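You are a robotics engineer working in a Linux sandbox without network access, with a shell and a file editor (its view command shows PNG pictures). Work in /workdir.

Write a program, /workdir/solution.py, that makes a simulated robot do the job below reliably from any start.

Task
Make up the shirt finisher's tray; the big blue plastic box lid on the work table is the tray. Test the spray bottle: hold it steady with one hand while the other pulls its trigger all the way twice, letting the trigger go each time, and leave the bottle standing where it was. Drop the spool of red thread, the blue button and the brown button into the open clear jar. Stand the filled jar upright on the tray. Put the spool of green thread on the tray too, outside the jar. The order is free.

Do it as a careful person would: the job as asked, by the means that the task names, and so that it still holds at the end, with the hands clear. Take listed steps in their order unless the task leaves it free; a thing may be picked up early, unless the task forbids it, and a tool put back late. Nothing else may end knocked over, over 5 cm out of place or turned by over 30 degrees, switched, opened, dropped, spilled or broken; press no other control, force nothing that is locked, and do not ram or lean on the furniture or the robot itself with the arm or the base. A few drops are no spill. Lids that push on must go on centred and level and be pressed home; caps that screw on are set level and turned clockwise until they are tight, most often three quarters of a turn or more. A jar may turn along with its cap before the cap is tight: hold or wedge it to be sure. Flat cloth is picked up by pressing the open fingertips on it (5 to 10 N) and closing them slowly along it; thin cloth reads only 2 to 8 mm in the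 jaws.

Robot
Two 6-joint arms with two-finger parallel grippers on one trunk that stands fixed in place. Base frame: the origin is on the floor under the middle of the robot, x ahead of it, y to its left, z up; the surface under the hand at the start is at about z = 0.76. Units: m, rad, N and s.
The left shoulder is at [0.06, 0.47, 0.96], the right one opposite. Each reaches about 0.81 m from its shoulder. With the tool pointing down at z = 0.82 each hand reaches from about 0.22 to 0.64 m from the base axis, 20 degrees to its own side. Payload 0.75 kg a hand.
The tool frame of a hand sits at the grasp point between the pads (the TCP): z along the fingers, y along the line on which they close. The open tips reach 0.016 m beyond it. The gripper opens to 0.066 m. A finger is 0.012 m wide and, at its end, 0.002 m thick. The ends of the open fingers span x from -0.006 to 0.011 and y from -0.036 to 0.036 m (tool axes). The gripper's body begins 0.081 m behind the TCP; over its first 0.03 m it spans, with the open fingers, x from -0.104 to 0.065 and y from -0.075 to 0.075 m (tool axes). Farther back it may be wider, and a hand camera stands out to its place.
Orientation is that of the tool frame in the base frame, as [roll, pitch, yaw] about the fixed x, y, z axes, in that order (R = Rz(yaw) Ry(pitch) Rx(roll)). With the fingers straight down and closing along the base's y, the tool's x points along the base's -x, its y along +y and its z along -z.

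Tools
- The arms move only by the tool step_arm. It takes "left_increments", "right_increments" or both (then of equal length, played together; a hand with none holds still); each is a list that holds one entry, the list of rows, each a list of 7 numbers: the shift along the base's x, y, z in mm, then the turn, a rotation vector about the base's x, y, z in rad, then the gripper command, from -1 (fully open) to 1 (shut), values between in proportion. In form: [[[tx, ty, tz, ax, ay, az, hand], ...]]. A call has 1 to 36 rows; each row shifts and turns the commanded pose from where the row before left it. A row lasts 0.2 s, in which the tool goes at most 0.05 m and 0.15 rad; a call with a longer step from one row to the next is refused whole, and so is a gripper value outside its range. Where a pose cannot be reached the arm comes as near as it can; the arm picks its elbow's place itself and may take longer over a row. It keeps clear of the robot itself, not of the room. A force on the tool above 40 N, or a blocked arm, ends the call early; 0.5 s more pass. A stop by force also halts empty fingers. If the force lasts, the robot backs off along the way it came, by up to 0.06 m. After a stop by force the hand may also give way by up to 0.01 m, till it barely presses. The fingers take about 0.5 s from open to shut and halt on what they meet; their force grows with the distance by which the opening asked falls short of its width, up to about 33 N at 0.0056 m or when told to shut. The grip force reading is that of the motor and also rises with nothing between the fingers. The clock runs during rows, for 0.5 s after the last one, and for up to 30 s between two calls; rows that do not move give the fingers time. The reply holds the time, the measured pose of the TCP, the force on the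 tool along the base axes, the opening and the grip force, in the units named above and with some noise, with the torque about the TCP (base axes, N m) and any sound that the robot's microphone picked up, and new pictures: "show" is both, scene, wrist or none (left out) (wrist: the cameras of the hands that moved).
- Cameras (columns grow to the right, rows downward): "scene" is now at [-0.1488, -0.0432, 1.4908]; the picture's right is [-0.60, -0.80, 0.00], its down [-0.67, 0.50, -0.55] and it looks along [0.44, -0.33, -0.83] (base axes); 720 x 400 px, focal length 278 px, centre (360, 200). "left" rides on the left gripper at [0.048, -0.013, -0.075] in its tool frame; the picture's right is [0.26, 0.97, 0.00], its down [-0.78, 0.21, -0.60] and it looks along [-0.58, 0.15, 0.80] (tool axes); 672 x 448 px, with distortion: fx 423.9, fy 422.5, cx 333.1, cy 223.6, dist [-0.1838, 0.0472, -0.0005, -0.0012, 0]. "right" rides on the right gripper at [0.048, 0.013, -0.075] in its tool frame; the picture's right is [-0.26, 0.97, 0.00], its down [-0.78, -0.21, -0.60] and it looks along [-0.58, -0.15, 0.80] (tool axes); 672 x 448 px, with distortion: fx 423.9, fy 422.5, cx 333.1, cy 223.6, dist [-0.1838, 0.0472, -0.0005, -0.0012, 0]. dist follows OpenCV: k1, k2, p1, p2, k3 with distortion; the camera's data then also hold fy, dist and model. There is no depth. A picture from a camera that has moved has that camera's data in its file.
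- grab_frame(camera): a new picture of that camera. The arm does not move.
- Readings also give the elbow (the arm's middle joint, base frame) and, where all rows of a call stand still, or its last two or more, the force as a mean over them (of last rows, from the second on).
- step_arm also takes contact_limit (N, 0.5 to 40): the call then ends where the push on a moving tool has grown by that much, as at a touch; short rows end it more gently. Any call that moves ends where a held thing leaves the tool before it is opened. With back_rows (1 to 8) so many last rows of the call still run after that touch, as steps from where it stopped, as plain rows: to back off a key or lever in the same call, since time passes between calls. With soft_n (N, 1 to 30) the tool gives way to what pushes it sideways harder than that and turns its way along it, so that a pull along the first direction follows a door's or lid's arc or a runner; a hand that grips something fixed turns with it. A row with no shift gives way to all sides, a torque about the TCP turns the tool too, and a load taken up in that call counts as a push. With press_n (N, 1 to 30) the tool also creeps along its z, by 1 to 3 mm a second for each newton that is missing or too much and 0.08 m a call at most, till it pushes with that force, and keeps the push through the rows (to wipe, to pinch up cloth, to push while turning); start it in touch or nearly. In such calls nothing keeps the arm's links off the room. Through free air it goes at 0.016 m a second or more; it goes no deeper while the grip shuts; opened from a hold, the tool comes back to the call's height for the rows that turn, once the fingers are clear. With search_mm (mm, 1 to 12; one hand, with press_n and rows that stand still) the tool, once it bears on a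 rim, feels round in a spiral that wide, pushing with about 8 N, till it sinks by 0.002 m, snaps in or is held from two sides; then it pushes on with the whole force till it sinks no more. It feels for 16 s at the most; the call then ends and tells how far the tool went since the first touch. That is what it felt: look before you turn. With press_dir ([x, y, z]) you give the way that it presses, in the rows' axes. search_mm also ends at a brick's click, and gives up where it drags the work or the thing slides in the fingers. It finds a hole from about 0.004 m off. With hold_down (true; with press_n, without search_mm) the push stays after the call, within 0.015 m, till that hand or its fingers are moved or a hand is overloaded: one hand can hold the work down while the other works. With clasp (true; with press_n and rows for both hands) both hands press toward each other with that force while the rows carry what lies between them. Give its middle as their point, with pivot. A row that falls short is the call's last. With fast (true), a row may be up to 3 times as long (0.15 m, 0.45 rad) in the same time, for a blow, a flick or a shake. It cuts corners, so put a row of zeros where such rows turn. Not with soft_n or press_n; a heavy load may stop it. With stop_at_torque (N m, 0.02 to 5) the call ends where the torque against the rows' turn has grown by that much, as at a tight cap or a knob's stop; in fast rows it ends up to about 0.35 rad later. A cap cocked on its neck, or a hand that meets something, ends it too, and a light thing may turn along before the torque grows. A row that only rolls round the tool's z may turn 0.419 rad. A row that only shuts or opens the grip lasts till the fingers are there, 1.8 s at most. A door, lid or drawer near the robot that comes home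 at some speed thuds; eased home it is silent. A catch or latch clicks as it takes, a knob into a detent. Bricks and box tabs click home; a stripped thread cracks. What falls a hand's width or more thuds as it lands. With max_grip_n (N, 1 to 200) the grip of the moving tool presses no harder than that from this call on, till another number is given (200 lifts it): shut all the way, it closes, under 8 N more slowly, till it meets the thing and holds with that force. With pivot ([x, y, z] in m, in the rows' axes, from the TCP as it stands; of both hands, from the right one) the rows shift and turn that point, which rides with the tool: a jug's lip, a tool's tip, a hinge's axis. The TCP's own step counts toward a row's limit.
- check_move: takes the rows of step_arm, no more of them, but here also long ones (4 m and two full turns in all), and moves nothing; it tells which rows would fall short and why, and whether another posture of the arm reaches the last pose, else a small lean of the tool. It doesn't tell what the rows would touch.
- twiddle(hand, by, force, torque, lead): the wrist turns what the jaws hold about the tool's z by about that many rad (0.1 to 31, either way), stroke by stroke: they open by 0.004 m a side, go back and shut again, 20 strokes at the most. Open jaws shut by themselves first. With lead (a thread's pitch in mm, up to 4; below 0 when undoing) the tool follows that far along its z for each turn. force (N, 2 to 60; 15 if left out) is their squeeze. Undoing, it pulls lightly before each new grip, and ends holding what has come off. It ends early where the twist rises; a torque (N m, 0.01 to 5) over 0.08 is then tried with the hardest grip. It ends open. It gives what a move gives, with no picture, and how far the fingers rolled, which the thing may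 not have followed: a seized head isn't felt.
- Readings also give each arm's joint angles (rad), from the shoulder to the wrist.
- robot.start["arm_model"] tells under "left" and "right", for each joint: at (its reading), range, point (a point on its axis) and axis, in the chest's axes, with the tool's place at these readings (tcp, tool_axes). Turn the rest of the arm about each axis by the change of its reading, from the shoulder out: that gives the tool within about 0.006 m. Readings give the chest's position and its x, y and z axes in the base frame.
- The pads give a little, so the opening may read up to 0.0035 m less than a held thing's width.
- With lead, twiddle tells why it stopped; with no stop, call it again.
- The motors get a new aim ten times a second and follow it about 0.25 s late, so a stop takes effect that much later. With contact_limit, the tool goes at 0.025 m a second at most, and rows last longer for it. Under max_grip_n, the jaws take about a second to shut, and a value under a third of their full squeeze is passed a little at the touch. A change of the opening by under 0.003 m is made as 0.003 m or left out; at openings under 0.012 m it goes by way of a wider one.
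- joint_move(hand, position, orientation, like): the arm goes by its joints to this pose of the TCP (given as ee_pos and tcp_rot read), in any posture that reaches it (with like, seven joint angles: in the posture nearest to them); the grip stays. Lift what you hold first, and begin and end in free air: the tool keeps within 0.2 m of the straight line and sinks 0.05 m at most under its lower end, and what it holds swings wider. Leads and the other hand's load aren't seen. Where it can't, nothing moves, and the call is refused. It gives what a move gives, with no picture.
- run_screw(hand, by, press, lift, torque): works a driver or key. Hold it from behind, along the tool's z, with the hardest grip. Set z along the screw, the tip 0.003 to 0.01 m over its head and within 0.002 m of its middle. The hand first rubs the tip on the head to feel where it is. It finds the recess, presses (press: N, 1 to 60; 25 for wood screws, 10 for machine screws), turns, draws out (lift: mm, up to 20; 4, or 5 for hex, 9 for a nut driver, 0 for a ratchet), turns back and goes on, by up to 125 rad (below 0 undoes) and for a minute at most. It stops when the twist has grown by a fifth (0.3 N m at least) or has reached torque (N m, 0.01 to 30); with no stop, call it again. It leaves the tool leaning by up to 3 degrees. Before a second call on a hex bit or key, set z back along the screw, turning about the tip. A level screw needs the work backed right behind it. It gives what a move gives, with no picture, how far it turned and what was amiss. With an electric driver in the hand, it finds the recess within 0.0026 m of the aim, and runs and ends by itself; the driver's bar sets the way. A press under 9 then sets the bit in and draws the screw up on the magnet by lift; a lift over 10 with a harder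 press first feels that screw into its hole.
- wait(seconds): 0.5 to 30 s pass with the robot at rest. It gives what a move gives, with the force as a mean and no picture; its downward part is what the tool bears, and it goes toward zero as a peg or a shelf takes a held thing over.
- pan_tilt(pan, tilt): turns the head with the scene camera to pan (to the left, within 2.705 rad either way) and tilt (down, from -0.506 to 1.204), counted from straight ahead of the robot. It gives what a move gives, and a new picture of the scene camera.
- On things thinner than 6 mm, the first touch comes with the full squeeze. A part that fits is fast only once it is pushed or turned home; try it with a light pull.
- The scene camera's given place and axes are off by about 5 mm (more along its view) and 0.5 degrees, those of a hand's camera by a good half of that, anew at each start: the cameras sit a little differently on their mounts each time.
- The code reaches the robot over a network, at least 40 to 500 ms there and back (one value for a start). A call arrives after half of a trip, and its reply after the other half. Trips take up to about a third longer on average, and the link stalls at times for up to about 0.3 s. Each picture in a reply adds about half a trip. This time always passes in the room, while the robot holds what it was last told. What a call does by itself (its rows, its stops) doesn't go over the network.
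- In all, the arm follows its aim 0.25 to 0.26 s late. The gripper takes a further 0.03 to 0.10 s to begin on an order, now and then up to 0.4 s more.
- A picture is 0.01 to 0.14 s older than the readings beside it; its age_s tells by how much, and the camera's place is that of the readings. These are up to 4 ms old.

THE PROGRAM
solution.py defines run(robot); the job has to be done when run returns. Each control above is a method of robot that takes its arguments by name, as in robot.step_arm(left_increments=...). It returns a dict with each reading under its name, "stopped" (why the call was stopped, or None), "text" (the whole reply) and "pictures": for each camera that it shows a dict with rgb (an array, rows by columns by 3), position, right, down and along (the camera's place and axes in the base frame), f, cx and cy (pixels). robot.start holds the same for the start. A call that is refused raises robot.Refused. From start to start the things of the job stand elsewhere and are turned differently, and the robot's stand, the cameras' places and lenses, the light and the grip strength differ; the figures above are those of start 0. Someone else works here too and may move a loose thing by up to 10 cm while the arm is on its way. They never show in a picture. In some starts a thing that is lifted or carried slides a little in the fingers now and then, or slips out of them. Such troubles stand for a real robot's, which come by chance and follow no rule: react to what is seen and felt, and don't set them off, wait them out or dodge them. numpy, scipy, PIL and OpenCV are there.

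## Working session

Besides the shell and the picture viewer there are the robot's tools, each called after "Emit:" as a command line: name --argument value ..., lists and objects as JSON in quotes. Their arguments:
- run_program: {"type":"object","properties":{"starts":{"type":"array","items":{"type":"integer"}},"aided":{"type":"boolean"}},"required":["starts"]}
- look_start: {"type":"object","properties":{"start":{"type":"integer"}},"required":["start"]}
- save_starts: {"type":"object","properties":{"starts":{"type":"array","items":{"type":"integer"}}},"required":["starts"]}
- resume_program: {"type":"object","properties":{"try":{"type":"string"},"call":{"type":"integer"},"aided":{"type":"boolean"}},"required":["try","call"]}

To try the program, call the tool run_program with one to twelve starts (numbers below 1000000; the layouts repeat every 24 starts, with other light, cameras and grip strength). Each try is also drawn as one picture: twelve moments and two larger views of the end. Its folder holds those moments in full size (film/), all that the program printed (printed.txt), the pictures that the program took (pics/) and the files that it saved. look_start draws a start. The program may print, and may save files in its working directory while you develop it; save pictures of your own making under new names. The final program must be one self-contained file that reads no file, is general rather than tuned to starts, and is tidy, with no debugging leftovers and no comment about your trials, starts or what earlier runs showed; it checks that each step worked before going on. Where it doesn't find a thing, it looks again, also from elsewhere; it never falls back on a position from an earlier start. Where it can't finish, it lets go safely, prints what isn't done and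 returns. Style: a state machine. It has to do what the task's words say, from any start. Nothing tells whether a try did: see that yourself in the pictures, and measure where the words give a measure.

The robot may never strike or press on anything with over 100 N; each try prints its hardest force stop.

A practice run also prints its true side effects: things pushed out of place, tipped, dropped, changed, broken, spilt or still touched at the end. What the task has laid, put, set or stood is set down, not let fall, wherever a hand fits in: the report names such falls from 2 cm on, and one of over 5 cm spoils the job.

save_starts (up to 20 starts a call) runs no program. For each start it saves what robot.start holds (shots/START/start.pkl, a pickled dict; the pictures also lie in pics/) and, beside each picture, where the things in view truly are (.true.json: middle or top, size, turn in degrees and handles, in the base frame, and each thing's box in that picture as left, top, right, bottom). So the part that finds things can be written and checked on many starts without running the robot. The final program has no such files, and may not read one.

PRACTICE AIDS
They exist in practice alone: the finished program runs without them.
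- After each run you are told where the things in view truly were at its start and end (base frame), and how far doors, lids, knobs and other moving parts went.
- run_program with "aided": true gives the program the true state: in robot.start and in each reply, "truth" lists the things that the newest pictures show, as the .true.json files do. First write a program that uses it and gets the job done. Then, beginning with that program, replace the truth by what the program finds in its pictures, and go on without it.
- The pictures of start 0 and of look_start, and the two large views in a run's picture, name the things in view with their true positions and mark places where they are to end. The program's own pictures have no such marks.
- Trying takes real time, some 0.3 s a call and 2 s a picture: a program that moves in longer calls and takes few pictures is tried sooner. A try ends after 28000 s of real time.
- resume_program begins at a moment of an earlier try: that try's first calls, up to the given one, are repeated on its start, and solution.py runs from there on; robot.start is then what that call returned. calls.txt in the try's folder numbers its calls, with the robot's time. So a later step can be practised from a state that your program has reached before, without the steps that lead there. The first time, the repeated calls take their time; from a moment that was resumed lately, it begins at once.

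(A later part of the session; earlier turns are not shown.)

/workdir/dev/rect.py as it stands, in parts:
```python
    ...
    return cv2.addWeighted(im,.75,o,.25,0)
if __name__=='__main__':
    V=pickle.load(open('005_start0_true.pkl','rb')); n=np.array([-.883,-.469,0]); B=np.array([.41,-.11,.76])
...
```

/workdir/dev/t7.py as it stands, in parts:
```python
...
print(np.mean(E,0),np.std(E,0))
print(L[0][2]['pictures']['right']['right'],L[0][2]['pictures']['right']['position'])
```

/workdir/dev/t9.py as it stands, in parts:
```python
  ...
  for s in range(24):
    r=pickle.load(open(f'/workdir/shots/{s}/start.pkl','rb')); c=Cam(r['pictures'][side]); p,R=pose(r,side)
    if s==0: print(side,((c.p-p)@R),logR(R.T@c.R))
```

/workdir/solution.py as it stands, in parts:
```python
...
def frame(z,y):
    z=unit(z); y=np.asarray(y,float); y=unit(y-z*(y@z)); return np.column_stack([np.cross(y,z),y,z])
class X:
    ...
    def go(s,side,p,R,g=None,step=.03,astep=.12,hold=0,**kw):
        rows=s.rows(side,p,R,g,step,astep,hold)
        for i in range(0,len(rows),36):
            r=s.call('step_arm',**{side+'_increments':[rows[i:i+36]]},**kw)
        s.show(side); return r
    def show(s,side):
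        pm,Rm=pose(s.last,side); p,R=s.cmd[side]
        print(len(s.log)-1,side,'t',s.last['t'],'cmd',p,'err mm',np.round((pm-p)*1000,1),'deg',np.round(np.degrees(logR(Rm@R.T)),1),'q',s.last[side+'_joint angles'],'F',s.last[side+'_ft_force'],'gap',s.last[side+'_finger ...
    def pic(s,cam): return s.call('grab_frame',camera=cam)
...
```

```bash
mkdir -p /workdir/dev/p && cd /workdir/dev/p && cat > 1_base.py <<'E'
"""Makes up the shirt finisher's tray and tests the spray bottle.

The hands first photograph the table. These pictures calibrate both arms and show where the
things are. A state machine then does one part of the job after the other, looking again before
every grasp and checking every result. Units are m, rad and N, in the base frame.
"""
import itertools

import cv2
import numpy as np
from scipy.optimize import least_squares
from scipy.sparse.csgraph import dijkstra
from scipy.spatial.distance import cdist
from scipy.spatial.transform import Rotation

TABLE = 0.76
UP = np.array([0.0, 0.0, 1.0])


class Failure(Exception):
    """A step did not work."""


# ---------------------------------------------------------------- geometry

def unit(v):
    v = np.asarray(v, float)
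    return v / np.maximum(np.linalg.norm(v, axis=-1, keepdims=True), 1e-12)


def heading(angle):
    """Level unit vectors at these angles from the x axis."""
    return np.stack([np.cos(angle), np.sin(angle), np.zeros_like(angle)], -1)


def spin(axis, angle):
    """Rotation matrices about the x (0), y (1) or z (2) axis."""
    angle = np.asarray(angle, float)
    i, j = (axis + 1) % 3, (axis + 2) % 3
    m = np.zeros(angle.shape + (3, 3))
    m[..., axis, axis] = 1
    m[..., i, i] = m[..., j, j] = np.cos(angle)
    m[..., j, i] = np.sin(angle)
    m[..., i, j] = -np.sin(angle)
    return m


def rotation_vector(matrix):
    return Rotation.from_matrix(matrix).as_rotvec()


def pointing(yaw, tilt):
    """Tool axes with a level closing line; the fingers lean by tilt from straight down toward yaw."""
    return spin(2, yaw) @ spin(1, np.pi - np.asarray(tilt, float))


def combinations(*values):
    """Every combination of the values, as one flat array for each argument."""
    return [a.ravel() for a in np.meshgrid(*values, indexing="ij")]


# ---------------------------------------------------------------- the arms' shape

SHOULDER = {"left": np.array([0.06, 0.47, 0.96]), "right": np.array([0.06, -0.47, 0.96])}
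MIRROR = {"left": -1.0, "right": 1.0}
UPPER_ARM, FOREARM, HAND = np.array([0.05955, 0.0, 0.3]), 0.3, 0.2
JOINT_LOW = np.array([-2.9, -1.6, 0.45, -2.9, -1.7, -2.9])
JOINT_HIGH = np.array([2.9, 1.15, 2.85, 2.9, 2.05, 2.9])
STRAIGHT_WRIST = 0.3            # a wrist that is bent by less than this is nearly singular
FULL_GAP = 0.066
TIP = np.array([0.0036, 0.0, 0.0158])   # middle of the fingers' ends, in the tool frame
TIP_HALF_WIDTH = 0.0047

# Spheres (x, y, z, radius) that fill a finger, y counted from its pad, and the gripper's body.
FINGER = 1e-3 * np.array([
    [1, 1.5, 13.3, 2.5], [6.3, 1.5, 13.3, 2.5], [0, 3.5, 6, 4], [6.5, 3.5, 6, 4],
    [0, 5.5, -4, 5.5], [7, 5.5, -4, 5.5], [-1, 8, -16, 8], [8, 8, -16, 8],
    [-2, 11, -32, 11], [9, 11, -32, 11], [-2, 14, -52, 14], [16, 14, -52, 14],
    [-2, 15, -72, 15], [16, 15, -72, 15]])
BODY = 1e-3 * np.array(
    [[x, y, -98, 20] for x in (-10, 14) for y in (-58, -29, 0, 29, 58)]
    + [[-78, -10, -108, 30], [-78, 10, -108, 30], [-45, 0, -118, 27], [48, -13, -86, 22],
       [48, 13, -86, 22], [0, 0, -130, 42], [0, 0, -165, 38], [0, 0, -200, 42]])


def links(side, q):
    """Elbow, wrist, TCP and tool axes for joint angles q."""
    axes = spin(2, q[..., 0]) @ spin(1, q[..., 1])
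    elbow = SHOULDER[side] + axes @ UPPER_ARM
    axes = axes @ spin(1, q[..., 2])
    wrist = elbow + FOREARM * axes[..., 2]
    axes = axes @ spin(2, q[..., 3]) @ spin(1, q[..., 4]) @ spin(2, q[..., 5])
    return elbow, wrist, wrist + HAND * axes[..., 2], axes


def forward(side, q):
    return links(side, q)[2:]


def inverse(side, position, axes, bend):
    """Joint angles for tool poses, with the wrist bent to the side of bend; NaN if out of reach."""
    d = position - HAND * axes[..., 2] - SHOULDER[side]
    out = np.hypot(d[..., 0], d[..., 1])
    upper, crook = np.linalg.norm(UPPER_ARM), np.arctan2(UPPER_ARM[0], UPPER_ARM[2])
    cosine = (out ** 2 + d[..., 2] ** 2 - upper ** 2 - FOREARM ** 2) / (2 * upper * FOREARM)
    fold = np.arccos(np.clip(cosine, -1, 1))
    waist = np.arctan2(d[..., 1], d[..., 0])
    lift = np.arctan2(out, d[..., 2]) - np.arctan2(FOREARM * np.sin(fold), upper + FOREARM * cosine)
    m = np.swapaxes(spin(2, waist) @ spin(1, lift + fold), -1, -2) @ axes
    q = np.stack([waist, lift - crook, fold + crook,
                  np.arctan2(bend * m[..., 1, 2], bend * m[..., 0, 2]),
                  bend * np.arccos(np.clip(m[..., 2, 2], -1, 1)),
                  np.arctan2(bend * m[..., 2, 1], -bend * m[..., 2, 0])], -1)
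    good = ((q > JOINT_LOW) & (q < JOINT_HIGH)).all(-1) & (np.abs(q[..., 4]) > STRAIGHT_WRIST)
    return np.where(good[..., None], q, np.nan)


def reachable(q):
    return np.isfinite(q[..., 0])


def arm_spheres(side, q, gap, load=()):
    """Centres and radii of spheres that fill the arm: first its load, then the fingers, then the rest."""
    finger = FINGER + [0, gap / 2, 0, 0]
    hand = np.vstack([np.reshape(load, (-1, 4)), finger, finger * [1, -1, 1, 1], BODY])
    elbow, wrist, tcp, axes = links(side, q)
    centres = [tcp[..., None, :] + hand[:, :3] @ np.swapaxes(axes, -1, -2),
               wrist[..., None, :] + np.linspace(0.17, 1, 6)[:, None] * (elbow - wrist)[..., None, :]]
    return np.concatenate(centres, -2), np.r_[hand[:, 3], np.full(5, 0.042), 0.055]


# ---------------------------------------------------------------- obstacles and routes

def block(centre, z, half=(0.0, 0.0), corner=0.0, yaw=0.0, skin=0.0):
    """An upright block from z[0] to z[1], grown by corner sideways and by skin all round."""
    return [centre[0], centre[1], z[0], z[1], half[0], half[1], corner, yaw, skin]


def distances(points, blocks):
    """Signed distance of each point to the nearest of the blocks."""
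    x, y, low, high, half_x, half_y, corner, yaw, skin = np.array(blocks, np.float32).T
    points = points.astype(np.float32)
    dx, dy, z = points[..., :1] - x, points[..., 1:2] - y, points[..., 2:]
    a = np.abs(dx * np.cos(yaw) + dy * np.sin(yaw)) - half_x
    b = np.abs(dy * np.cos(yaw) - dx * np.sin(yaw)) - half_y

    def join(u, v):
        return np.sqrt(np.maximum(u, 0) ** 2 + np.maximum(v, 0) ** 2) + np.minimum(np.maximum(u, v), 0)

    return (join(join(a, b) - corner, np.maximum(low - z, z - high)) - skin).min(-1)


def shortest_route(nodes, weights, passable):
    """The shortest chain of passable legs from nodes[0] to nodes[1], or None."""
    cost = cdist(nodes * weights, nodes * weights) + 0.05
    cleared = set()
    for _ in range(500):
        length, before = dijkstra(cost, indices=0, return_predecessors=True)
        if not np.isfinite(length[1]):
            return None
        chain = [1]
        while chain[0] != 0:
            chain.insert(0, before[chain[0]])
        for a, b in zip(chain, chain[1:]):
            if (a, b) not in cleared and not passable(nodes[a], nodes[b]):
                cost[a, b] = cost[b, a] = 0
                break
            cleared.add((a, b))
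        else:
            return nodes[chain]
    return None


def between(a, b, count):
    return a + np.linspace(0, 1, int(count) + 1)[:, None] * (b - a)


def eased(count):
    """Shares of a move for so many rows, starting and ending gently."""
    share = np.linspace(0, 1, int(count) + 1)[1:]
    return share - 0.1 * np.sin(2 * np.pi * share)

E
cat > 2_arm.py <<'E'

# ---------------------------------------------------------------- moving an arm

class Arm:
    """One arm. Joint angles are true ones: the readings plus the calibrated offsets."""

    def __init__(self, robot, side):
        self.robot, self.side, self.partner = robot, side, None
        self.errors = np.zeros(12)          # joint offsets, then the camera's shift and turn on its mount
        self.opening = FULL_GAP             # as commanded
        self.load, self.carried = np.zeros((0, 4)), None
        self.drift = np.zeros(6)            # which way each joint last ran, from -1 to 1
        self.bias = np.zeros(6)
        self.read(robot.start)
        self.target = self.q
        self.sent = forward(side, self.reading + self.lag(self.q) / 2)
        camera = View(robot.start["pictures"][side], self)
        self.mount = camera.mount

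    def read(self, reply):
        q, mirror = reply[self.side + "_joint angles"], MIRROR[self.side]
        self.reading = np.array([mirror * q[0], q[1], q[3], mirror * q[4], q[5], mirror * q[6]])
        self.gap = reply[self.side + "_finger_gap"]
        self.force = np.array(reply.get(self.side + "_mean force") or reply[self.side + "_ft_force"])

    @property
    def q(self):
        return self.reading + self.errors[:6]

    @property
    def pose(self):
        return forward(self.side, self.q)

    def solve(self, position, axes):
        return inverse(self.side, position, axes, np.sign(self.q[4]))

    def call(self, control, **arguments):
        try:
            reply = getattr(self.robot, control)(**arguments)
        except self.robot.Refused as refusal:
            raise Failure(f"a move of the {self.side} arm was refused: {refusal}") from None
        self.read(reply)
        self.partner.read(reply)
        return reply

    def lag(self, q):
        """How far the command has to lead the joints to make up for their load and friction."""
        elbow, wrist, tcp, _ = links(self.side, q)
        torque = (7.9 * elbow + 8.9 * wrist + 2.3 * tcp - 19.1 * SHOULDER[self.side]) @ heading(q[0])
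        sag = np.array([0, -3.0 * torque, -7, 0, 0, 0])
        friction = np.array([3, 5 + 1.5 * abs(torque), 7.5, 3.5, 4.5, 3])
        return 1e-3 * (sag + friction * self.drift)

    def rejoin(self):
        """Takes up the command again where a stop or a press has left the arm."""
        self.target, self.bias = self.q, np.zeros(6)
        self.sent = forward(self.side, self.reading + self.lag(self.q))

    def row(self, q):
        self.drift = np.clip(self.drift + (q - self.target) / 0.002, -1, 1)
        self.target = q
        position, axes = forward(self.side, q - self.errors[:6] + self.lag(q) + self.bias)
        shift, turn = position - self.sent[0], rotation_vector(axes @ self.sent[1].T)
        self.sent = position, axes
        return [*map(float, 1000 * shift), *map(float, turn), float(1 - 2 * self.opening / FULL_GAP)]

    def follow(self, path, **options):
        """Plays one row for each set of joint angles. Tells whether an asked-for touch ended it."""
        for first in range(0, len(path), 36):
            before = self.sent
            rows = [self.row(q) for q in path[first:first + 36]]
            try:
                reply = self.call("step_arm", **{self.side + "_increments": [rows]}, **options)
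            except Failure:
                self.sent, self.target = before, self.q
                raise
            if reply["stopped"] or "press_n" in options:
                self.rejoin()
            if reply["stopped"]:
                if "as much as was asked" in reply["stopped"]:
                    return True
                raise Failure(f"the {self.side} arm {reply['stopped']}")
        return False

    def leap(self, q):
        """Goes by the joints, which is the way through a straight wrist."""
        position, axes = forward(self.side, q - self.errors[:6])
        mirror = MIRROR[self.side]
        like = [mirror * q[0], q[1], 0, q[2], mirror * q[3], q[4], mirror * q[5]]
        reply = self.call("joint_move", hand=self.side, position=position.tolist(), like=list(map(float, like)),
                          orientation=Rotation.from_matrix(axes).as_euler("xyz").tolist())
        self.sent, self.target = (position, axes), q
        if reply["stopped"]:
            self.rejoin()
            raise Failure(f"the {self.side} arm {reply['stopped']}")

    def swing(self, q):
        """Moves on a straight line in joint space."""
        start = self.target
        positions, axes = forward(self.side, between(start, q, 20))
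        way = np.linalg.norm(np.diff(positions, axis=0), axis=1).max()
        turn = np.linalg.norm(rotation_vector(axes[1:] @ np.swapaxes(axes[:-1], 1, 2)), axis=1).max()
        count = 2 + 20 * max(way / 0.018, turn / 0.062, np.abs(q - start).max() / 20 / 0.08)
        path = start + eased(count)[:, None] * (q - start)
        straight = np.flatnonzero(np.abs(path[:, 4]) < 0.8 * STRAIGHT_WRIST)
        if len(straight):
            self.follow(path[:straight[0]])
            self.leap(path[min(straight[-1] + 1, len(path) - 1)])
            path = path[straight[-1] + 2:]
        self.follow(path)
        if np.abs(self.q - q).max() > 0.12:
            self.rejoin()
            raise Failure(f"the {self.side} arm did not get where it was sent")

    def slide(self, position, axes=None, step=0.008, **options):
        """Moves the tool on a straight line. Tells whether an asked-for touch ended the move."""
        start, start_axes = forward(self.side, self.target)
        turn = np.zeros(3) if axes is None else rotation_vector(axes @ start_axes.T)
        share = eased(1.5 + max(np.linalg.norm(position - start) / step, np.linalg.norm(turn) / 0.05))[:, None]
        path = self.solve(start + share * (position - start),
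                          Rotation.from_rotvec(share * turn).as_matrix() @ start_axes)
        if not reachable(path).all() or np.abs(np.diff(np.vstack([self.target, path]), axis=0)).max() > 0.5:
            raise Failure(f"the {self.side} arm cannot move straight to {np.round(position, 3)}")
        return self.follow(path, **options)

    def settle(self, tolerance=0.0015):
        """Corrects the command until the tool has come to its target."""
        goal = self.target
        for _ in range(5):
            if np.linalg.norm(self.pose[0] - forward(self.side, goal)[0]) < tolerance:
                return
            error = np.clip(goal - self.q, -0.03, 0.03)
            self.drift = np.clip(self.drift + np.sign(error) * np.maximum(np.abs(error) - 0.001, 0) / 0.004, -1, 1)
            self.bias = np.clip(self.bias + 0.7 * error, -0.05, 0.05)
            self.follow([goal, goal])

    def open(self, gap=FULL_GAP, rows=2):
        gaps = np.linspace(self.gap, min(gap, FULL_GAP), rows + 1)[1:]
        self.load, self.carried = np.zeros((0, 4)), None
        for self.opening in gaps:
            self.follow([self.target])

    def shut(self, force):
        self.opening = 0.0
        self.follow([self.target] * 8, max_grip_n=force)

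    def photograph(self):
        return View(self.robot.grab_frame(camera=self.side)["pictures"][self.side], self)

E
cat > 3_view.py <<'E'

# ---------------------------------------------------------------- pictures and calibration

FOCAL, SIZE = 423.0, (780, 490)         # of the pictures, once they are rid of distortion
CENTRE = np.array(SIZE) / 2
FINGER_APEX = np.array([[0.0083, -0.0335, 0.0155], [0.0083, 0.0335, 0.0155]])
# Corners of the two convex parts of a finger, y counted from its pad.
FINGER_OUTLINE = [1e-3 * np.array(corners) for corners in (
    [[9, -1, 17], [-2, -1, 17], [9, 3, 17], [-2, 3, 17], [21, -1, -45], [-16, -1, -45], [21, 27, -45], [-16, 27, -45]],
    [[20, -1, -36], [20, 27, -36], [28, -1, -45], [28, 27, -45], [32, -1, -60], [32, 27, -60],
     [-16, -1, -60], [-16, 27, -60]])]


class View:
    """A hand camera's picture, with the camera's calibrated place."""

    def __init__(self, picture, arm):
        self.arm, self.reading, self.gap, self.load = arm, arm.reading, arm.gap, arm.load
        tcp, axes = forward(arm.side, arm.reading)
        u, _, v = np.linalg.svd(np.column_stack([picture[key] for key in ("right", "down", "along")]))
        self.mount = (np.array(picture["position"]) - tcp) @ axes, axes.T @ u @ v
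        lens = np.array([[picture["f"], 0, picture["cx"]], [0, picture.get("fy", picture["f"]), picture["cy"]], [0, 0, 1]])
        ideal = np.array([[FOCAL, 0, CENTRE[0]], [0, FOCAL, CENTRE[1]], [0, 0, 1]])
        maps = cv2.initUndistortRectifyMap(lens, np.array(picture.get("dist", [0] * 5), float), None, ideal,
                                           SIZE, cv2.CV_32FC1)
        raw = np.ascontiguousarray(picture["rgb"], np.uint8)
        self.rgb = cv2.remap(raw, *maps, cv2.INTER_CUBIC, borderMode=cv2.BORDER_REPLICATE)
        self.filled = cv2.erode(cv2.remap(np.ones(raw.shape[:2], np.uint8), *maps, cv2.INTER_NEAREST), np.ones((5, 5)),
                                borderValue=0)
        self.other_arm = arm.partner and arm_spheres(arm.partner.side, arm.partner.q, arm.partner.gap)
        self.renew()

    def camera(self, errors):
        """Place and axes of the camera, in the tool frame and in the base frame, for these errors."""
        place = self.mount[0] + errors[6:9]
        turned = Rotation.from_rotvec(errors[9:]).as_matrix() @ self.mount[1]
        tcp, axes = forward(self.arm.side, self.reading + errors[:6])
        return (place, turned), (tcp + axes @ place, axes @ turned)

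    def renew(self):
        """Applies the arm's calibration and marks the pixels that the robot itself leaves free."""
        in_tool, (self.position, self.axes) = self.camera(self.arm.errors)
        self.free = self.filled.copy()
        for part, sign in itertools.product(FINGER_OUTLINE, (-1, 1)):
            corners = project((part + [0, self.gap / 2, 0]) * [1, sign, 1], *in_tool)
            cv2.fillConvexPoly(self.free, cv2.convexHull(corners.astype(np.int32)), 0)
        spheres = [((self.load[:, :3] - in_tool[0]) @ in_tool[1], self.load[:, 3])]
        if self.other_arm:
            spheres.append(((self.other_arm[0] - self.position) @ self.axes, self.other_arm[1]))
        for centres, radii in spheres:
            for centre, radius in zip(centres, radii):
                if centre[2] > max(radius, 0.6 * np.hypot(*centre[:2])):
                    pixel = CENTRE + FOCAL * centre[:2] / centre[2]
                    size = FOCAL * radius * np.linalg.norm(centre) / centre[2] ** 2
                    cv2.circle(self.free, pixel.astype(int).tolist(), int(size), 0, -1)
        self.free = cv2.erode(self.free, np.ones((5, 5)))

    def project(self, points):
        return project(points, self.position, self.axes)

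    def on_plane(self, pixels, z):
        """Where the rays through these pixels meet the level z."""
        direction = rays(pixels) @ self.axes.T
        return self.position + direction * (z - self.position[2]) / np.minimum(direction[..., 2:], -1e-3)


def project(points, position, axes):
    local = (points - position) @ axes
    return CENTRE + FOCAL * local[..., :2] / np.maximum(local[..., 2:], 0.005)


def rays(pixels):
    flat = (np.asarray(pixels, float) - CENTRE) / FOCAL
    return unit(np.concatenate([flat, np.ones_like(flat[..., :1])], -1))


def finger_apexes(views):
    """Pixels of the open fingers' outermost corners: they stay dark in all pictures of one hand."""
    bright = np.sort([view.rgb.max(2) for view in views], axis=0)[-2]
    expected = project(FINGER_APEX, *views[0].mount)
    dark = (cv2.GaussianBlur(bright, (0, 0), 1) < 0.5 * (40 + np.median(bright[:100]))).astype(np.uint8)
    dark = cv2.morphologyEx(dark, cv2.MORPH_OPEN, np.ones((3, 3)))
    pixels = np.argwhere(dark)[:, ::-1]
    found = []
    for apex, other in (expected, expected[::-1]):
        near = pixels[np.linalg.norm(pixels - apex, axis=1) < 70]
        if not len(near):
            return None
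        found.append(near[np.argmax(near @ [0.5 * np.sign(other[0] - apex[0]), -1])])
    return np.array(found, float)


def match_features(views):
    """Pairs of rays to the same spot: the two views' numbers and the two directions."""
    sift = cv2.SIFT_create(1200, contrastThreshold=0.015, enable_precise_upscale=True)
    features = []
    for view in views:
        mask = cv2.erode(view.free, np.ones((9, 9)))
        points, words = sift.detectAndCompute(cv2.cvtColor(view.rgb, cv2.COLOR_RGB2GRAY), mask)
        if len(points) > 10:
            features.append((rays([p.pt for p in points]), np.sqrt(words / words.sum(1, keepdims=True))))
        else:
            features.append(None)
    pairs = []
    for i, j in itertools.combinations(range(len(views)), 2):
        if features[i] is None or features[j] is None or np.linalg.norm(views[i].position - views[j].position) < 0.03:
            continue
        likeness = features[i][1] @ features[j][1].T
        best = likeness.argmax(1)
        second, first = np.sqrt(np.maximum(2 - 2 * np.partition(likeness, -2, axis=1)[:, -2:], 0)).T
        good = (first < 0.78 * second) & (likeness.argmax(0)[best] == np.arange(len(best)))
        pairs += [(i, j, *a, *b) for a, b in zip(features[i][0][good], features[j][0][best[good]])]
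    pairs = np.reshape(pairs, (-1, 8))
    return pairs[:, 0].astype(int), pairs[:, 1].astype(int), pairs[:, 2:5], pairs[:, 5:]


def calibrate(arms, views, matches, marks=()):
    """Fits the joint offsets and camera mounts so that all pictures agree; returns how many matches do.

    marks holds, for spots of known height, that height and the (view, pixel) sightings.
    """
    spread = np.tile([0.02, 0.007, 0.007, 0.03, 0.03, 0.03] + [0.004] * 3 + [0.004] * 3, (len(arms), 1))
    own = [[view for view in views if view.arm is arm and view.gap > FULL_GAP - 0.001] for arm in arms]
    apexes = [finger_apexes(some) if len(some) > 2 else None for some in own]
    first, second, first_rays, second_rays = matches

    def misses(x):
        errors = dict(zip(arms, x.reshape(spread.shape) * spread))
        cameras = {view: view.camera(errors[view.arm]) for view in views}
        positions, axes = (np.array([cameras[view][1][k] for view in views]) for k in (0, 1))
        a = np.einsum("nij,nj->ni", axes[first], first_rays)
        b = np.einsum("nij,nj->ni", axes[second], second_rays)
        baseline = unit(positions[second] - positions[first])
        across_a, across_b = np.cross(baseline, a), np.cross(baseline, b)
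        epipolar = FOCAL * (across_a * b).sum(1) / np.sqrt((across_a ** 2 + across_b ** 2).sum(1) + 1e-9)
        rest = [np.zeros(0)]
        for some, apex in zip(own, apexes):
            if apex is not None:
                rest.append((project(FINGER_APEX, *cameras[some[0]][0]) - apex).ravel())
        for z, sightings in marks:
            spots = []
            for view, pixel in sightings:
                position, turned = cameras[view][1]
                direction = turned @ rays(pixel)
                spots.append((position + direction * (z - position[2]) / direction[2])[:2])
            rest.append(2000 * (spots - np.mean(spots, axis=0)).ravel())
        return epipolar, np.concatenate(rest)

    x = (np.array([arm.errors for arm in arms]) / spread).ravel()
    for scale in (3, 1.5, 1) if marks else (30, 20, 12, 7, 4, 2.5, 1.5, 1, 1):
        epipolar, rest = misses(x)
        weights = 0.7 / scale / (1 + (epipolar / scale) ** 2)
        rest_weights = 1 / np.sqrt(1 + (rest / (2 * scale)) ** 2)

        def residuals(trial):
            epipolar, rest = misses(trial)
            return np.r_[weights * epipolar, rest_weights * rest, trial]

        x = least_squares(residuals, x, max_nfev=3).x
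    for arm, errors in zip(arms, x.reshape(spread.shape) * spread):
        arm.errors = errors
        arm.target = arm.q
    for view in views:
        view.renew()
    return int((np.abs(misses(x)[0]) < 1).sum())

E
cat > 5_plan.py <<'E'

# ---------------------------------------------------------------- planning moves

MARGIN = 0.025                          # kept between the arms and everything else on their way
JOINT_WEIGHTS = np.array([1, 1, 0.8, 0.35, 0.4, 0.25])
PARKED = {side: np.array([-0.1 * mirror, -0.55, 1.85, 0, 1.55, 0]) for side, mirror in MIRROR.items()}
WORK_LOW, WORK_HIGH = np.array([0.21, -0.62]), np.array([0.72, 0.16])     # where things are looked for


class Planner:
    """Moves the arms round what is known to stand on the table."""

    def __init__(self, robot):
        self.arms = [Arm(robot, "right"), Arm(robot, "left")]
        self.arms[0].partner, self.arms[1].partner = self.arms[::-1]
        self.things = {}
        self.random = np.random.default_rng(0)

    def obstacles(self):
        """Blocks by name. Until the things are known, the whole table counts as taken."""
        blocks = {"table": [block((0, 0), (0, TABLE), (2, 2))],
                  "robot": [block((-0.2, 0), (0, 0.835), (0.378, 0.7)), block((-0.25, 0), (0, 1.6), (0.3, 0.2))]
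                  + [block(shoulder, (0, 1.02), corner=0.075) for shoulder in SHOULDER.values()]}
        if not all(name in self.things for name in ("bottle", "jar", "tray")):
            blocks["unknown"] = [block((1.2, 0), (0, 1.015), (1, 2))]
            return blocks
        edge = max(thing.place[1] + thing.reach for thing in self.things.values()) + 0.05
        blocks["laundry"] = [block((1.2, edge + 1), (0, 0.83), (1, 1)), block((1.2, edge + 1.22), (0, 0.94), (1, 1))]
        carried = [arm.carried for arm in self.arms]
        blocks.update({name: thing.blocks() for name, thing in self.things.items() if thing not in carried})
        return blocks

    def clearance(self, arm, q, gap=None, load=None, touching=(), partner=None):
        """Least distance of the arm from all obstacles; its fingers and load may meet those in touching."""
        gap, load = arm.gap if gap is None else gap, arm.load if load is None else load
        blocks = self.obstacles()
        other = arm_spheres(arm.partner.side, *(partner or (arm.partner.q, arm.partner.gap)))
        centres, radii = arm_spheres(arm.side, np.reshape(q, (-1, 6)), gap, load)
        near = np.linalg.norm(np.clip(other[0], centres.min((0, 1)), centres.max((0, 1))) - other[0], axis=1) < 0.16
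        blocks["partner"] = [block(c, (c[2], c[2]), skin=r) for c, r in zip(other[0][near], other[1][near])]
        front = len(load) + 2 * len(FINGER)
        everything = sum(blocks.values(), [])
        untouched = sum((some for name, some in blocks.items() if name not in touching), [])
        least = [np.minimum((distances(part[:, :front], untouched) - radii[:front]).min(1),
                            (distances(part[:, front:], everything) - radii[front:]).min(1))
                 for part in np.array_split(centres, 1 + len(centres) // 300)]
        return np.concatenate(least).reshape(np.shape(q)[:-1])

    def find_route(self, arm, start, goal, joints, weights, samples, margin=MARGIN, touching=()):
        """A route between two states, which joints turns into joint angles, by way of sampled states."""
        ends = np.array([start, goal])
        end_room = self.clearance(arm, joints(ends), touching=touching) - 0.002

        def roomy(states):
            q = joints(states)
            good = reachable(q)
            needed = np.minimum(margin, (end_room + 0.04 * cdist(states * weights, ends * weights)).min(1))
            if good.any():
                good[good] = self.clearance(arm, q[good], touching=touching) >= needed[good]
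            return good

        def passable(a, b):
            states = between(a, b, 2 + np.linalg.norm((b - a) * weights) / 0.025)
            return np.abs(np.diff(joints(states), axis=0)).max() < 0.3 and roomy(states).all()

        if passable(start, goal):
            return ends
        for states in samples:
            route = shortest_route(np.vstack([ends, states[roomy(states)][:120]]), weights, passable)
            if route is not None:
                return route
        raise Failure(f"no free route for the {arm.side} arm")

    def travel(self, arm, goal):
        """Takes the arm through free air to these joint angles."""
        def samples():
            for spread in (0.2, 0.4, 0.7):
                along = arm.q + self.random.uniform(-0.3, 1.3, (300, 1)).clip(0, 1) * (goal - arm.q)
                scatter = spread * self.random.normal(size=(300, 6)) - spread * np.array([0, 1, 0, 0, 0, 0])
                yield np.clip(along + scatter, JOINT_LOW, JOINT_HIGH)

        route = self.find_route(arm, arm.q, goal, lambda q: q, JOINT_WEIGHTS, samples())
        arm.bias = np.zeros(6)
        for q in route[1:]:
            if q is route[-1] or abs(q[4]) > STRAIGHT_WRIST or True:
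                arm.swing(q)

    def park(self, arm):
        if np.abs(arm.q - PARKED[arm.side]).max() > 0.1:
            self.travel(arm, PARKED[arm.side])

    def vantages(self, arm, spot, distance, slant, count=1500):
        """Free postures from which the camera sees the spot above the fingers, and the camera's places."""
        lean, side, yaw = self.random.uniform([slant[0], -np.pi, -np.pi], [slant[1], np.pi, np.pi], (count, 3)).T
        sight = arm.mount[1] @ rays(CENTRE - [0, 125])
        upright = Rotation.align_vectors([-UP], [sight])[0].as_matrix()
        axes = spin(2, side) @ spin(1, lean) @ spin(2, yaw) @ upright
        cameras = spot - self.random.uniform(*distance, (count, 1)) * (axes @ sight)
        q = inverse(arm.side, cameras - axes @ arm.mount[0], axes, 1)
        good = reachable(q) & (np.abs(q[:, 3]) < 1.4) & (q[:, 4] > 0.45)
        if good.any():
            good[good] = self.clearance(arm, q[good]) > MARGIN + 0.005
        return q[good], cameras[good]

    def survey(self, arm, spots):
        """One picture of each spot, in postures that differ as much as possible."""
        self.park(arm.partner)
        chosen = []
        for spot in spots:
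            q, _ = self.vantages(arm, np.r_[spot, TABLE + 0.04], (0.32, 0.46), (0.3, 0.75))
            if len(q):
                weights = np.array([2, 2, 2, 1, 1.5, 0.5])
                chosen.append(q[cdist(q * weights, np.array(chosen or [arm.q]) * weights).min(1).argmax()])
        views = []
        while chosen:
            self.travel(arm, chosen.pop(int(np.linalg.norm((np.array(chosen) - arm.q) * JOINT_WEIGHTS, axis=1).argmin())))
            views.append(arm.photograph())
        return views

E
cd .. && cat > harness.py <<'E'

# ---- development harness
import pickle, time, traceback
np.set_printoptions(precision=4, suppress=True, linewidth=170)
class Logged:
    def __init__(s, robot):
        s._r = robot; s.start = robot.start; s.Refused = robot.Refused; s.log = [('start', {}, robot.start)]; s.extra = []
    def __getattr__(s, name):
        f = getattr(s._r, name)
        def g(**kw):
            r = f(**kw); s.log.append((name, kw, r))
            if r.get('stopped'): print(len(s.log) - 1, 'STOPPED', r['stopped'][:170])
            return r
        return g
    def save(s):
        for n, k, r in s.log:
            for p in r.get('pictures', {}).values():
                if isinstance(p.get('rgb'), np.ndarray): p['png'] = cv2.imencode('.webp', p['rgb'][..., ::-1], [cv2.IMWRITE_WEBP_QUALITY, 101])[1]; p['rgb'] = None
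        pickle.dump((s.log, s.extra), open('log.pkl', 'wb'))
_follow = Arm.follow
def _logged_follow(self, path, **o):
    r = _follow(self, path, **o)
    if len(path) and hasattr(self.robot, 'extra'):
        self.robot.extra.append(('follow', len(self.robot.log) - 1, self.side, self.target.copy(), self.q.copy(), self.drift.copy(), self.bias.copy(), self.sent, self.errors.copy(), o))
    return r
Arm.follow = _logged_follow
_run = run
def run(robot):
    robot = Logged(robot); t = time.process_time()
    try: _run(robot)
    except Exception: print(traceback.format_exc())
    finally:
        print('calls', len(robot.log), 'cpu', round(time.process_time() - t)); robot.save()
E
cat > x1.py <<'E'
def run(robot):
    P=Planner(robot); R,L=P.arms
    views=P.survey(R,[(.34,-.08),(.34,-.3),(.45,-.15),(.32,-.45),(.3,-.18),(.5,-.32),(.34,0),(.36,-.22),(.36,-.38)])
    views+=P.survey(L,[(.34,0),(.4,-.1),(.32,-.15),(.5,0),(.36,-.25),(.33,-.06),(.45,.1)])
    m=match_features(views); n=calibrate(P.arms,views,m)
    print(len(views),len(m[0]),n)
    for a in P.arms: print(np.degrees(a.errors[:6]).round(2),(a.errors[6:9]*1000).round(1),np.degrees(a.errors[9:]).round(2))
E
cat p/1_base.py p/2_arm.py p/3_view.py p/5_plan.py x1.py harness.py > ../solution.py; cat > fake.py <<'E'
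# kinematic stand-in for the robot, to catch errors before a run
import pickle,sys,copy,numpy as np,time
exec(open('/workdir/solution.py').read())
class Fake:
    class Refused(Exception): pass
    def __init__(s,n):
        s.start=pickle.load(open(f'/workdir/shots/{n}/start.pkl','rb')); s.r=copy.deepcopy(s.start); s.q={}; s.P={}; s.rows=0
        for side in SHOULDER:
            q=s.r[side+'_joint angles']; m=MIRROR[side]; s.q[side]=np.array([m*q[0],q[1],q[3],m*q[4],q[5],m*q[6]]); s.P[side]=forward(side,s.q[side])
        s.q0=dict(s.q)
    def rep(s):
        for side in SHOULDER:
            q=s.q[side]; m=MIRROR[side]; s.r[side+'_joint angles']=[m*q[0],q[1],0,q[2],m*q[3],q[4],m*q[5]]
        return dict(s.r,stopped=None,pictures={})
    def ik(s,side,b):
        global JOINT_LOW,JOINT_HIGH,STRAIGHT_WRIST
        k=JOINT_LOW,JOINT_HIGH,STRAIGHT_WRIST; JOINT_LOW,JOINT_HIGH,STRAIGHT_WRIST=k[0]-1,k[1]+1,0
        s.q[side]=inverse(side,*s.P[side],b); JOINT_LOW,JOINT_HIGH,STRAIGHT_WRIST=k
    def step_arm(s,**kw):
        for side in SHOULDER:
            for row in kw.get(side+'_increments',[[]])[0]:
                assert np.linalg.norm(row[:3])<50 and np.linalg.norm(row[3:6])<.15,row
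                p,R=s.P[side]; s.P[side]=(p+np.array(row[:3])/1000,Rotation.from_rotvec(row[3:6]).as_matrix()@R); s.rows+=1; s.r[side+'_finger_gap']=.033*(1-row[6])
            s.ik(side,np.sign(s.q[side][4]))
        return s.rep()
    def joint_move(s,hand,position,orientation,like):
        s.P[hand]=(np.array(position),Rotation.from_euler('xyz',orientation).as_matrix()); s.ik(hand,np.sign(like[5])); return s.rep()
    def grab_frame(s,camera):
        p=dict(s.start['pictures'][camera]); t0,R0=forward(camera,s.q0[camera]); t,R=forward(camera,s.q[camera]); D=R@R0.T
        p['position']=t+D@(np.array(p['position'])-t0)
        for k in ('right','down','along'): p[k]=D@np.array(p[k])
        print(camera,s.q[camera].round(2),p['position'].round(2),s.rows)
        return dict(pictures={camera:p},stopped=None)
if __name__=='__main__': _run(Logged(Fake(int(sys.argv[1]))))
E
time python3 fake.py 7
```

```text
right [ 0.64 -0.    1.58 -0.27  1.68  2.75] [ 0.39 -0.26  1.13] 74
right [ 0.88 -0.64  2.32  0.47  0.58  2.02] [ 0.2  -0.22  1.17] 101
right [ 1.66 -0.81  2.42 -0.85  1.21 -1.16] [ 0.17 -0.32  1.14] 183
right [ 1.14  0.36  1.22 -0.85  1.72 -2.3 ] [ 0.37 -0.1   1.16] 207
right [ 0.07  0.62  0.59  0.4   2.   -1.98] [ 0.56 -0.44  1.14] 240
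right [0.43 0.62 0.57 0.31 2.01 2.64] [ 0.53 -0.2   1.16] 311
right [-0.71  0.14  1.55  0.7   2.02  0.63] [ 0.36 -0.6   1.17] 340
right [-1.05 -0.97  2.34  0.87  1.84  1.6 ] [ 0.2  -0.47  1.19] 360
right [ 0.08 -0.61  2.11  0.39  1.32 -2.57] [ 0.31 -0.44  1.15] 445
left [-0.01 -0.34  2.15 -1.02  1.14 -1.31] [0.35 0.35 1.16] 528
left [-0.86  0.13  1.62 -0.7   0.76 -2.21] [0.34 0.05 1.15] 551
left [-1.28  0.57  0.65  0.11  1.87 -1.09] [ 0.17 -0.01  1.15] 591
left [-0.45  0.84  0.43 -0.98  1.93 -1.35] [0.47 0.13 1.17] 614
left [-0.35  0.3   1.16 -0.42  1.27  2.57] [0.55 0.28 1.16] 679
left [-1.11  0.73  0.57 -0.03  1.15  2.81] [ 0.37 -0.09  1.15] 705
left [-1.15 -0.18  1.91  0.42  0.55  2.61] [0.27 0.1  1.18] 724
16 46535 265
[ 0.26  0.62 -0.13  0.93  1.3  -0.41] [-1.  15.  -0.3] [ 0.56  0.19 -0.13]
[ 0.23  0.3   0.81  1.45  0.08 -0.72] [  4.3   1.6 -13. ] [-0.53  0.28  0.02]
real	0m14.126s
user	0m19.289s
sys	0m0.758s
```

Emit:
run_program --starts '[0,1,7,19]'

```text
start 0: the program ran to its end; ended at 186 s after 47 calls; force stops 0; side effects: none; picture: runs/007_start0/film.png
truly, at the start (base frame, m): spray bottle middle [0.41, -0.11, 0.86], turned -180.0 degrees; spray trigger middle [0.375, -0.129, 0.967], turned to -0.0 degrees (shut 0.0, open 20.0); thread spool middle [0.31, -0.149, 0.781], turned -165.0 degrees; pin jar middle [0.337, -0.226, 0.826], turned -86.0 degrees; button middle [0.262, -0.234, 0.762], turned -87.0 degrees; button middle [0.365, -0.313, 0.762], turned -10.0 degrees; box lid middle [0.6, -0.19, 0.772], turned -90.0 degrees; thread spool middle [0.341, -0.027, 0.781], turned 89.0 degrees; iron heat dial middle [0.307, 0.457, 0.853], turned to 0.0 degrees (shut 0.0, open 270.0); iron middle [0.3, 0.455, 0.867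], turned -166.0 degrees; spray head middle [0.398, -0.114, 0.892], turned 180.0 degrees; folded white shirt middle [0.417, 0.24, 0.795], its own corners (two of the hem, then the upper outer ends) [[0.584, 0.267, 0.792], [0.581, 0.212, 0.793], [0.52, 0.257, 0.791], [0.516, 0.214, 0.796]], the middle of its top edge [0.606, 0.237, 0.789], 26% lying open; hang tag middle [0.516, 0.254, 0.803], its own corners [[0.55, 0.219, 0.8], [0.528, 0.301, 0.8], [0.483, 0.289, 0.803], [0.505, 0.207, 0.803]], 100% lying open; stiff black shirt middle [0.458, 0.26, 0.779], turned -87.0 degrees; tag string middle [0.541, 0.197, 0.802]
truly, at the end (base frame, m): spray bottle middle [0.41, -0.11, 0.86], turned -180.0 degrees; spray trigger middle [0.375, -0.129, 0.967], turned to -0.0 degrees (shut 0.0, open 20.0); thread spool middle [0.31, -0.149, 0.781], turned -165.0 degrees; pin jar middle [0.337, -0.226, 0.826], turned -86.0 degrees; button middle [0.262, -0.234, 0.762], turned -87.0 degrees; button middle [0.365, -0.313, 0.762], turned -10.0 degrees; box lid middle [0.6, -0.19, 0.772], turned -90.0 degrees; thread spool middle [0.341, -0.027, 0.781], turned 89.0 degrees; spray head middle [0.398, -0.114, 0.892], turned 180.0 degrees; cloth offcut middle [0.249, 0.097, 0.761], its own corners [[0.234, 0.126, 0.76], [0.227, 0.043, 0.76], [0.269, 0.057, 0.761], [0.264, 0.157, 0.761]], 100% lying open; folded white shirt middle [0.417, 0.24, 0.795], its own corners (two of the hem, then the upper outer ends) [[0.584, 0.267, 0.792], [0.581, 0.212, 0.793], [0.52, 0.257, 0.791], [0.516, 0.214, 0.796]], the middle of its top edge [0.606, 0.237, 0.789], 26% lying open; stiff black shirt middle [0.458, 0.26, 0.779], turned -87.0 degrees; hang tag middle [0.516, 0.254, 0.803], its own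 corners [[0.55, 0.219, 0.8], [0.528, 0.301, 0.8], [0.483, 0.289, 0.803], [0.505, 0.207, 0.803]], 100% lying open
truly, parts that move: spray trigger turns from 0 (shut) to 20 (open) degrees: -0 at the start, -0 to -0 on the way, -0 at the end; iron heat dial turns from 0 (shut) to 270 (open) degrees: 0 at the start, 0 to 0 on the way, 0 at the end
16 2409 603
[-1.36  0.06 -0.07  2.19  1.56  1.17] [ 6.4 -2.8 -6.3] [-0.05 -0.13  0.06]
[-0.04  0.04  0.14 -2.   -2.19 -2.09] [ 2.5 -1.6  0.6] [ 0.13 -0.15 -0.06]
calls 48 cpu 4

start 1: the program ran to its end; ended at 191 s after 48 calls; force stops 0; side effects: none; picture: runs/007_start1/film.png
truly, at the start (base frame, m): spray bottle middle [0.41, -0.06, 0.86], turned 180.0 degrees; spray trigger middle [0.375, -0.079, 0.967], turned to -0.0 degrees (shut 0.0, open 20.0); thread spool middle [0.331, -0.127, 0.781], turned -161.0 degrees; pin jar middle [0.391, -0.243, 0.826], turned 29.0 degrees; button middle [0.271, -0.224, 0.762], turned 6.0 degrees; button middle [0.406, -0.345, 0.762], turned 116.0 degrees; box lid middle [0.6, -0.14, 0.772], turned -90.0 degrees; thread spool middle [0.245, -0.118, 0.781], turned -66.0 degrees; iron heat dial middle [0.307, 0.507, 0.853], turned to 0.0 degrees (shut 0.0, open 270.0); spray head middle [0.398, -0.064, 0.892], turned 180.0 degrees; iron middle [0.3, 0.505, 0.867], turned -166.0 degrees; folded white shirt middle [0.417, 0.289, 0.795], its own corners (two of the hem, then the upper outer ends) [[0.585, 0.317, 0.792], [0.581, 0.262, 0.793], [0.52, 0.307, 0.791], [0.516, 0.264, 0.796]], the middle of its top edge [0.607, 0.287, 0.789], 26% lying open; hang tag middle [0.516, 0.304, 0.803], its own corners [[0.55, 0.269, 0.8], [0.528, 0.351, 0.8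], [0.483, 0.339, 0.803], [0.505, 0.257, 0.803]], 100% lying open; stiff black shirt middle [0.458, 0.31, 0.779], turned -87.0 degrees; stiff black shirt middle [0.445, 0.278, 0.766], turned -89.0 degrees
truly, at the end (base frame, m): spray bottle middle [0.41, -0.06, 0.86], turned 180.0 degrees; spray trigger middle [0.375, -0.079, 0.967], turned to -0.0 degrees (shut 0.0, open 20.0); thread spool middle [0.331, -0.127, 0.781], turned -161.0 degrees; pin jar middle [0.391, -0.243, 0.826], turned 29.0 degrees; button middle [0.271, -0.224, 0.762], turned 6.0 degrees; box lid middle [0.6, -0.14, 0.772], turned -90.0 degrees; thread spool middle [0.245, -0.118, 0.781], turned -66.0 degrees; spray head middle [0.398, -0.064, 0.892], turned 180.0 degrees; cloth offcut middle [0.249, 0.147, 0.761], its own corners [[0.234, 0.176, 0.76], [0.227, 0.093, 0.76], [0.269, 0.107, 0.761], [0.264, 0.207, 0.761]], 100% lying open; folded white shirt middle [0.417, 0.289, 0.795], its own corners (two of the hem, then the upper outer ends) [[0.585, 0.317, 0.792], [0.581, 0.262, 0.793], [0.52, 0.307, 0.791], [0.516, 0.264, 0.796]], the middle of its top edge [0.607, 0.287, 0.789], 26% lying open; stiff black shirt middle [0.445, 0.278, 0.766], turned -89.0 degrees
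truly, parts that move: spray trigger turns from 0 (shut) to 20 (open) degrees: -0 at the start, -0 to -0 on the way, -0 at the end; iron heat dial turns from 0 (shut) to 270 (open) degrees: 0 at the start, 0 to 0 on the way, 0 at the end
16 2299 759
[ 0.56 -0.33 -0.02 -0.84 -0.    0.6 ] [ 1.4 -1.5 -2.7] [-0.14 -0.16  0.15]
[ 0.94 -0.3  -0.07 -1.97  1.37  1.79] [-0.2 -1.7 -1.7] [ 0.01 -0.35 -0.04]
calls 49 cpu 4

start 7: the program ran to its end; ended at 149 s after 39 calls; force stops 0; side effects: none; picture: runs/007_start7/film.png
truly, at the start (base frame, m): spray bottle middle [0.41, -0.06, 0.86], turned -180.0 degrees; spray trigger middle [0.375, -0.079, 0.967], turned to -0.0 degrees (shut 0.0, open 20.0); thread spool middle [0.313, -0.146, 0.781], turned -45.0 degrees; pin jar middle [0.389, -0.176, 0.826], turned -6.0 degrees; button middle [0.28, -0.1, 0.762], turned 8.0 degrees; button middle [0.254, -0.264, 0.762], turned 127.0 degrees; box lid middle [0.6, -0.14, 0.772], turned -90.0 degrees; thread spool middle [0.256, -0.022, 0.781], turned 15.0 degrees; spray head middle [0.398, -0.064, 0.892], turned 180.0 degrees; cloth offcut middle [0.249, 0.147, 0.761], its own corners [[0.234, 0.176, 0.76], [0.227, 0.093, 0.76], [0.269, 0.107, 0.761], [0.264, 0.207, 0.761]], 100% lying open; folded white shirt middle [0.417, 0.29, 0.795], its own corners (two of the hem, then the upper outer ends) [[0.584, 0.317, 0.792], [0.581, 0.262, 0.793], [0.52, 0.307, 0.791], [0.516, 0.264, 0.796]], the middle of its top edge [0.606, 0.287, 0.789], 26% lying open; stiff black shirt middle [0.445, 0.278, 0.766], turned -89.0 degrees; tag string middle [0.541, 0.247, 0.802]; stiff black shirt middle [0.458, 0.31, 0.779], turned -87.0 degrees; hang tag middle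 [0.516, 0.304, 0.803], its own corners [[0.55, 0.269, 0.8], [0.528, 0.351, 0.8], [0.483, 0.339, 0.803], [0.505, 0.257, 0.803]], 100% lying open
truly, at the end (base frame, m): spray bottle middle [0.41, -0.06, 0.86], turned -180.0 degrees; spray trigger middle [0.375, -0.079, 0.967], turned to -0.0 degrees (shut 0.0, open 20.0); thread spool middle [0.313, -0.146, 0.781], turned -45.0 degrees; pin jar middle [0.389, -0.176, 0.826], turned -6.0 degrees; button middle [0.28, -0.1, 0.762], turned 8.0 degrees; button middle [0.254, -0.264, 0.762], turned 127.0 degrees; box lid middle [0.6, -0.14, 0.772], turned -90.0 degrees; thread spool middle [0.256, -0.022, 0.781], turned 15.0 degrees; spray head middle [0.398, -0.064, 0.892], turned 180.0 degrees; cloth offcut middle [0.249, 0.147, 0.761], its own corners [[0.234, 0.176, 0.76], [0.227, 0.093, 0.76], [0.269, 0.107, 0.761], [0.264, 0.207, 0.761]], 100% lying open; folded white shirt middle [0.417, 0.29, 0.795], its own corners (two of the hem, then the upper outer ends) [[0.584, 0.317, 0.792], [0.581, 0.262, 0.793], [0.52, 0.307, 0.791], [0.516, 0.264, 0.796]], the middle of its top edge [0.606, 0.287, 0.789], 26% lying open; hang tag middle [0.516, 0.304, 0.803], its own corners [[0.55, 0.269, 0.8], [0.528, 0.351, 0.8], [0.483, 0.339, 0.803], [0.505, 0.257, 0.803]], 100% lying open; stiff black shirt middle [0.445, 0.278, 0.766], turned -89.0 degrees; stiff black shirt middle [0.458, 0.31, 0.779], turned -87.0 degrees
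truly, parts that move: spray trigger turns from 0 (shut) to 20 (open) degrees: -0 at the start, -0 to -0 on the way, -0 at the end; iron heat dial turns from 0 (shut) to 270 (open) degrees: 0 at the start, 0 to 0 on the way, 0 at the end
Traceback (most recent call last):
  File "solution.py", line 653, in run
    try: _run(robot)
         ~~~~^^^^^^^
  File "solution.py", line 620, in run
    views+=P.survey(L,[(.34,0),(.4,-.1),(.32,-.15),(.5,0),(.36,-.25),(.33,-.06),(.45,.1)])
           ~~~~~~~~^^^^^^^^^^^^^^^^^^^^^^^^^^^^^^^^^^^^^^^^^^^^^^^^^^^^^^^^^^^^^^^^^^^^^^^
  File "solution.py", line 613, in survey
    self.travel(arm, chosen.pop(int(np.linalg.norm((np.array(chosen) - arm.q) * JOINT_WEIGHTS, axis=1).argmin())))
    ~~~~~~~~~~~^^^^^^^^^^^^^^^^^^^^^^^^^^^^^^^^^^^^^^^^^^^^^^^^^^^^^^^^^^^^^^^^^^^^^^^^^^^^^^^^^^^^^^^^^^^^^^^^^^^
  File "solution.py", line 583, in travel
    arm.swing(q)
    ~~~~~~~~~^^^
  File "solution.py", line 295, in swing
    raise Failure(f"the {self.side} arm did not get where it was sent")
<run_path>.Failure: the left arm did not get where it was sent

calls 40 cpu 1

start 19: the program ran to its end; ended at 169 s after 48 calls; force stops 0; side effects: none; picture: runs/007_start19/film.png
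truly, at the start (base frame, m): spray bottle middle [0.41, -0.26, 0.86], turned -180.0 degrees; spray trigger middle [0.375, -0.279, 0.967], turned to -0.0 degrees (shut 0.0, open 20.0); thread spool middle [0.304, -0.409, 0.781], turned -119.0 degrees; pin jar middle [0.393, -0.465, 0.826], turned -132.0 degrees; button middle [0.309, -0.523, 0.762], turned 59.0 degrees; button middle [0.313, -0.468, 0.762], turned 8.0 degrees; box lid middle [0.6, -0.34, 0.772], turned -90.0 degrees; thread spool middle [0.319, -0.312, 0.781], turned 84.0 degrees; spray head middle [0.398, -0.264, 0.892], turned 180.0 degrees; iron heat dial middle [0.307, 0.307, 0.853], turned to 0.0 degrees (shut 0.0, open 270.0); iron middle [0.3, 0.305, 0.867], turned -166.0 degrees
truly, at the end (base frame, m): spray bottle middle [0.41, -0.26, 0.86], turned -180.0 degrees; spray trigger middle [0.375, -0.279, 0.967], turned to -0.0 degrees (shut 0.0, open 20.0); thread spool middle [0.304, -0.409, 0.781], turned -119.0 degrees; pin jar middle [0.393, -0.465, 0.826], turned -132.0 degrees; box lid middle [0.6, -0.34, 0.772], turned -90.0 degrees; thread spool middle [0.319, -0.312, 0.781], turned 84.0 degrees; spray head middle [0.398, -0.264, 0.892], turned 180.0 degrees; folded white shirt middle [0.417, 0.09, 0.795], its own corners (two of the hem, then the upper outer ends) [[0.584, 0.117, 0.792], [0.581, 0.062, 0.793], [0.52, 0.107, 0.791], [0.516, 0.064, 0.796]], the middle of its top edge [0.606, 0.087, 0.789], 26% lying open; cloth offcut middle [0.249, -0.053, 0.761], its own corners [[0.234, -0.024, 0.76], [0.227, -0.107, 0.76], [0.269, -0.093, 0.761], [0.264, 0.007, 0.761]], 100% lying open; iron heat dial middle [0.307, 0.307, 0.853], turned to 0.0 degrees (shut 0.0, open 270.0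); stiff black shirt middle [0.458, 0.11, 0.779], turned -87.0 degrees; iron middle [0.3, 0.305, 0.867], turned -166.0 degrees; hang tag middle [0.516, 0.104, 0.803], its own corners [[0.55, 0.069, 0.8], [0.528, 0.151, 0.8], [0.483, 0.139, 0.803], [0.505, 0.057, 0.803]], 100% lying open
truly, parts that move: spray trigger turns from 0 (shut) to 20 (open) degrees: -0 at the start, -0 to -0 on the way, -0 at the end; iron heat dial turns from 0 (shut) to 270 (open) degrees: 0 at the start, 0 to 0 on the way, 0 at the end
16 1778 545
[ 0.16 -0.25 -0.49  0.9  -1.32 -1.53] [ 2.8 -0.7 -6. ] [-0.11 -0.08  0.11]
[ 1.73 -0.16 -0.04 -4.03 -0.27 -0.43] [ 3.  -3.1  2.7] [-0.22  0.18 -0.09]
calls 49 cpu 4
```

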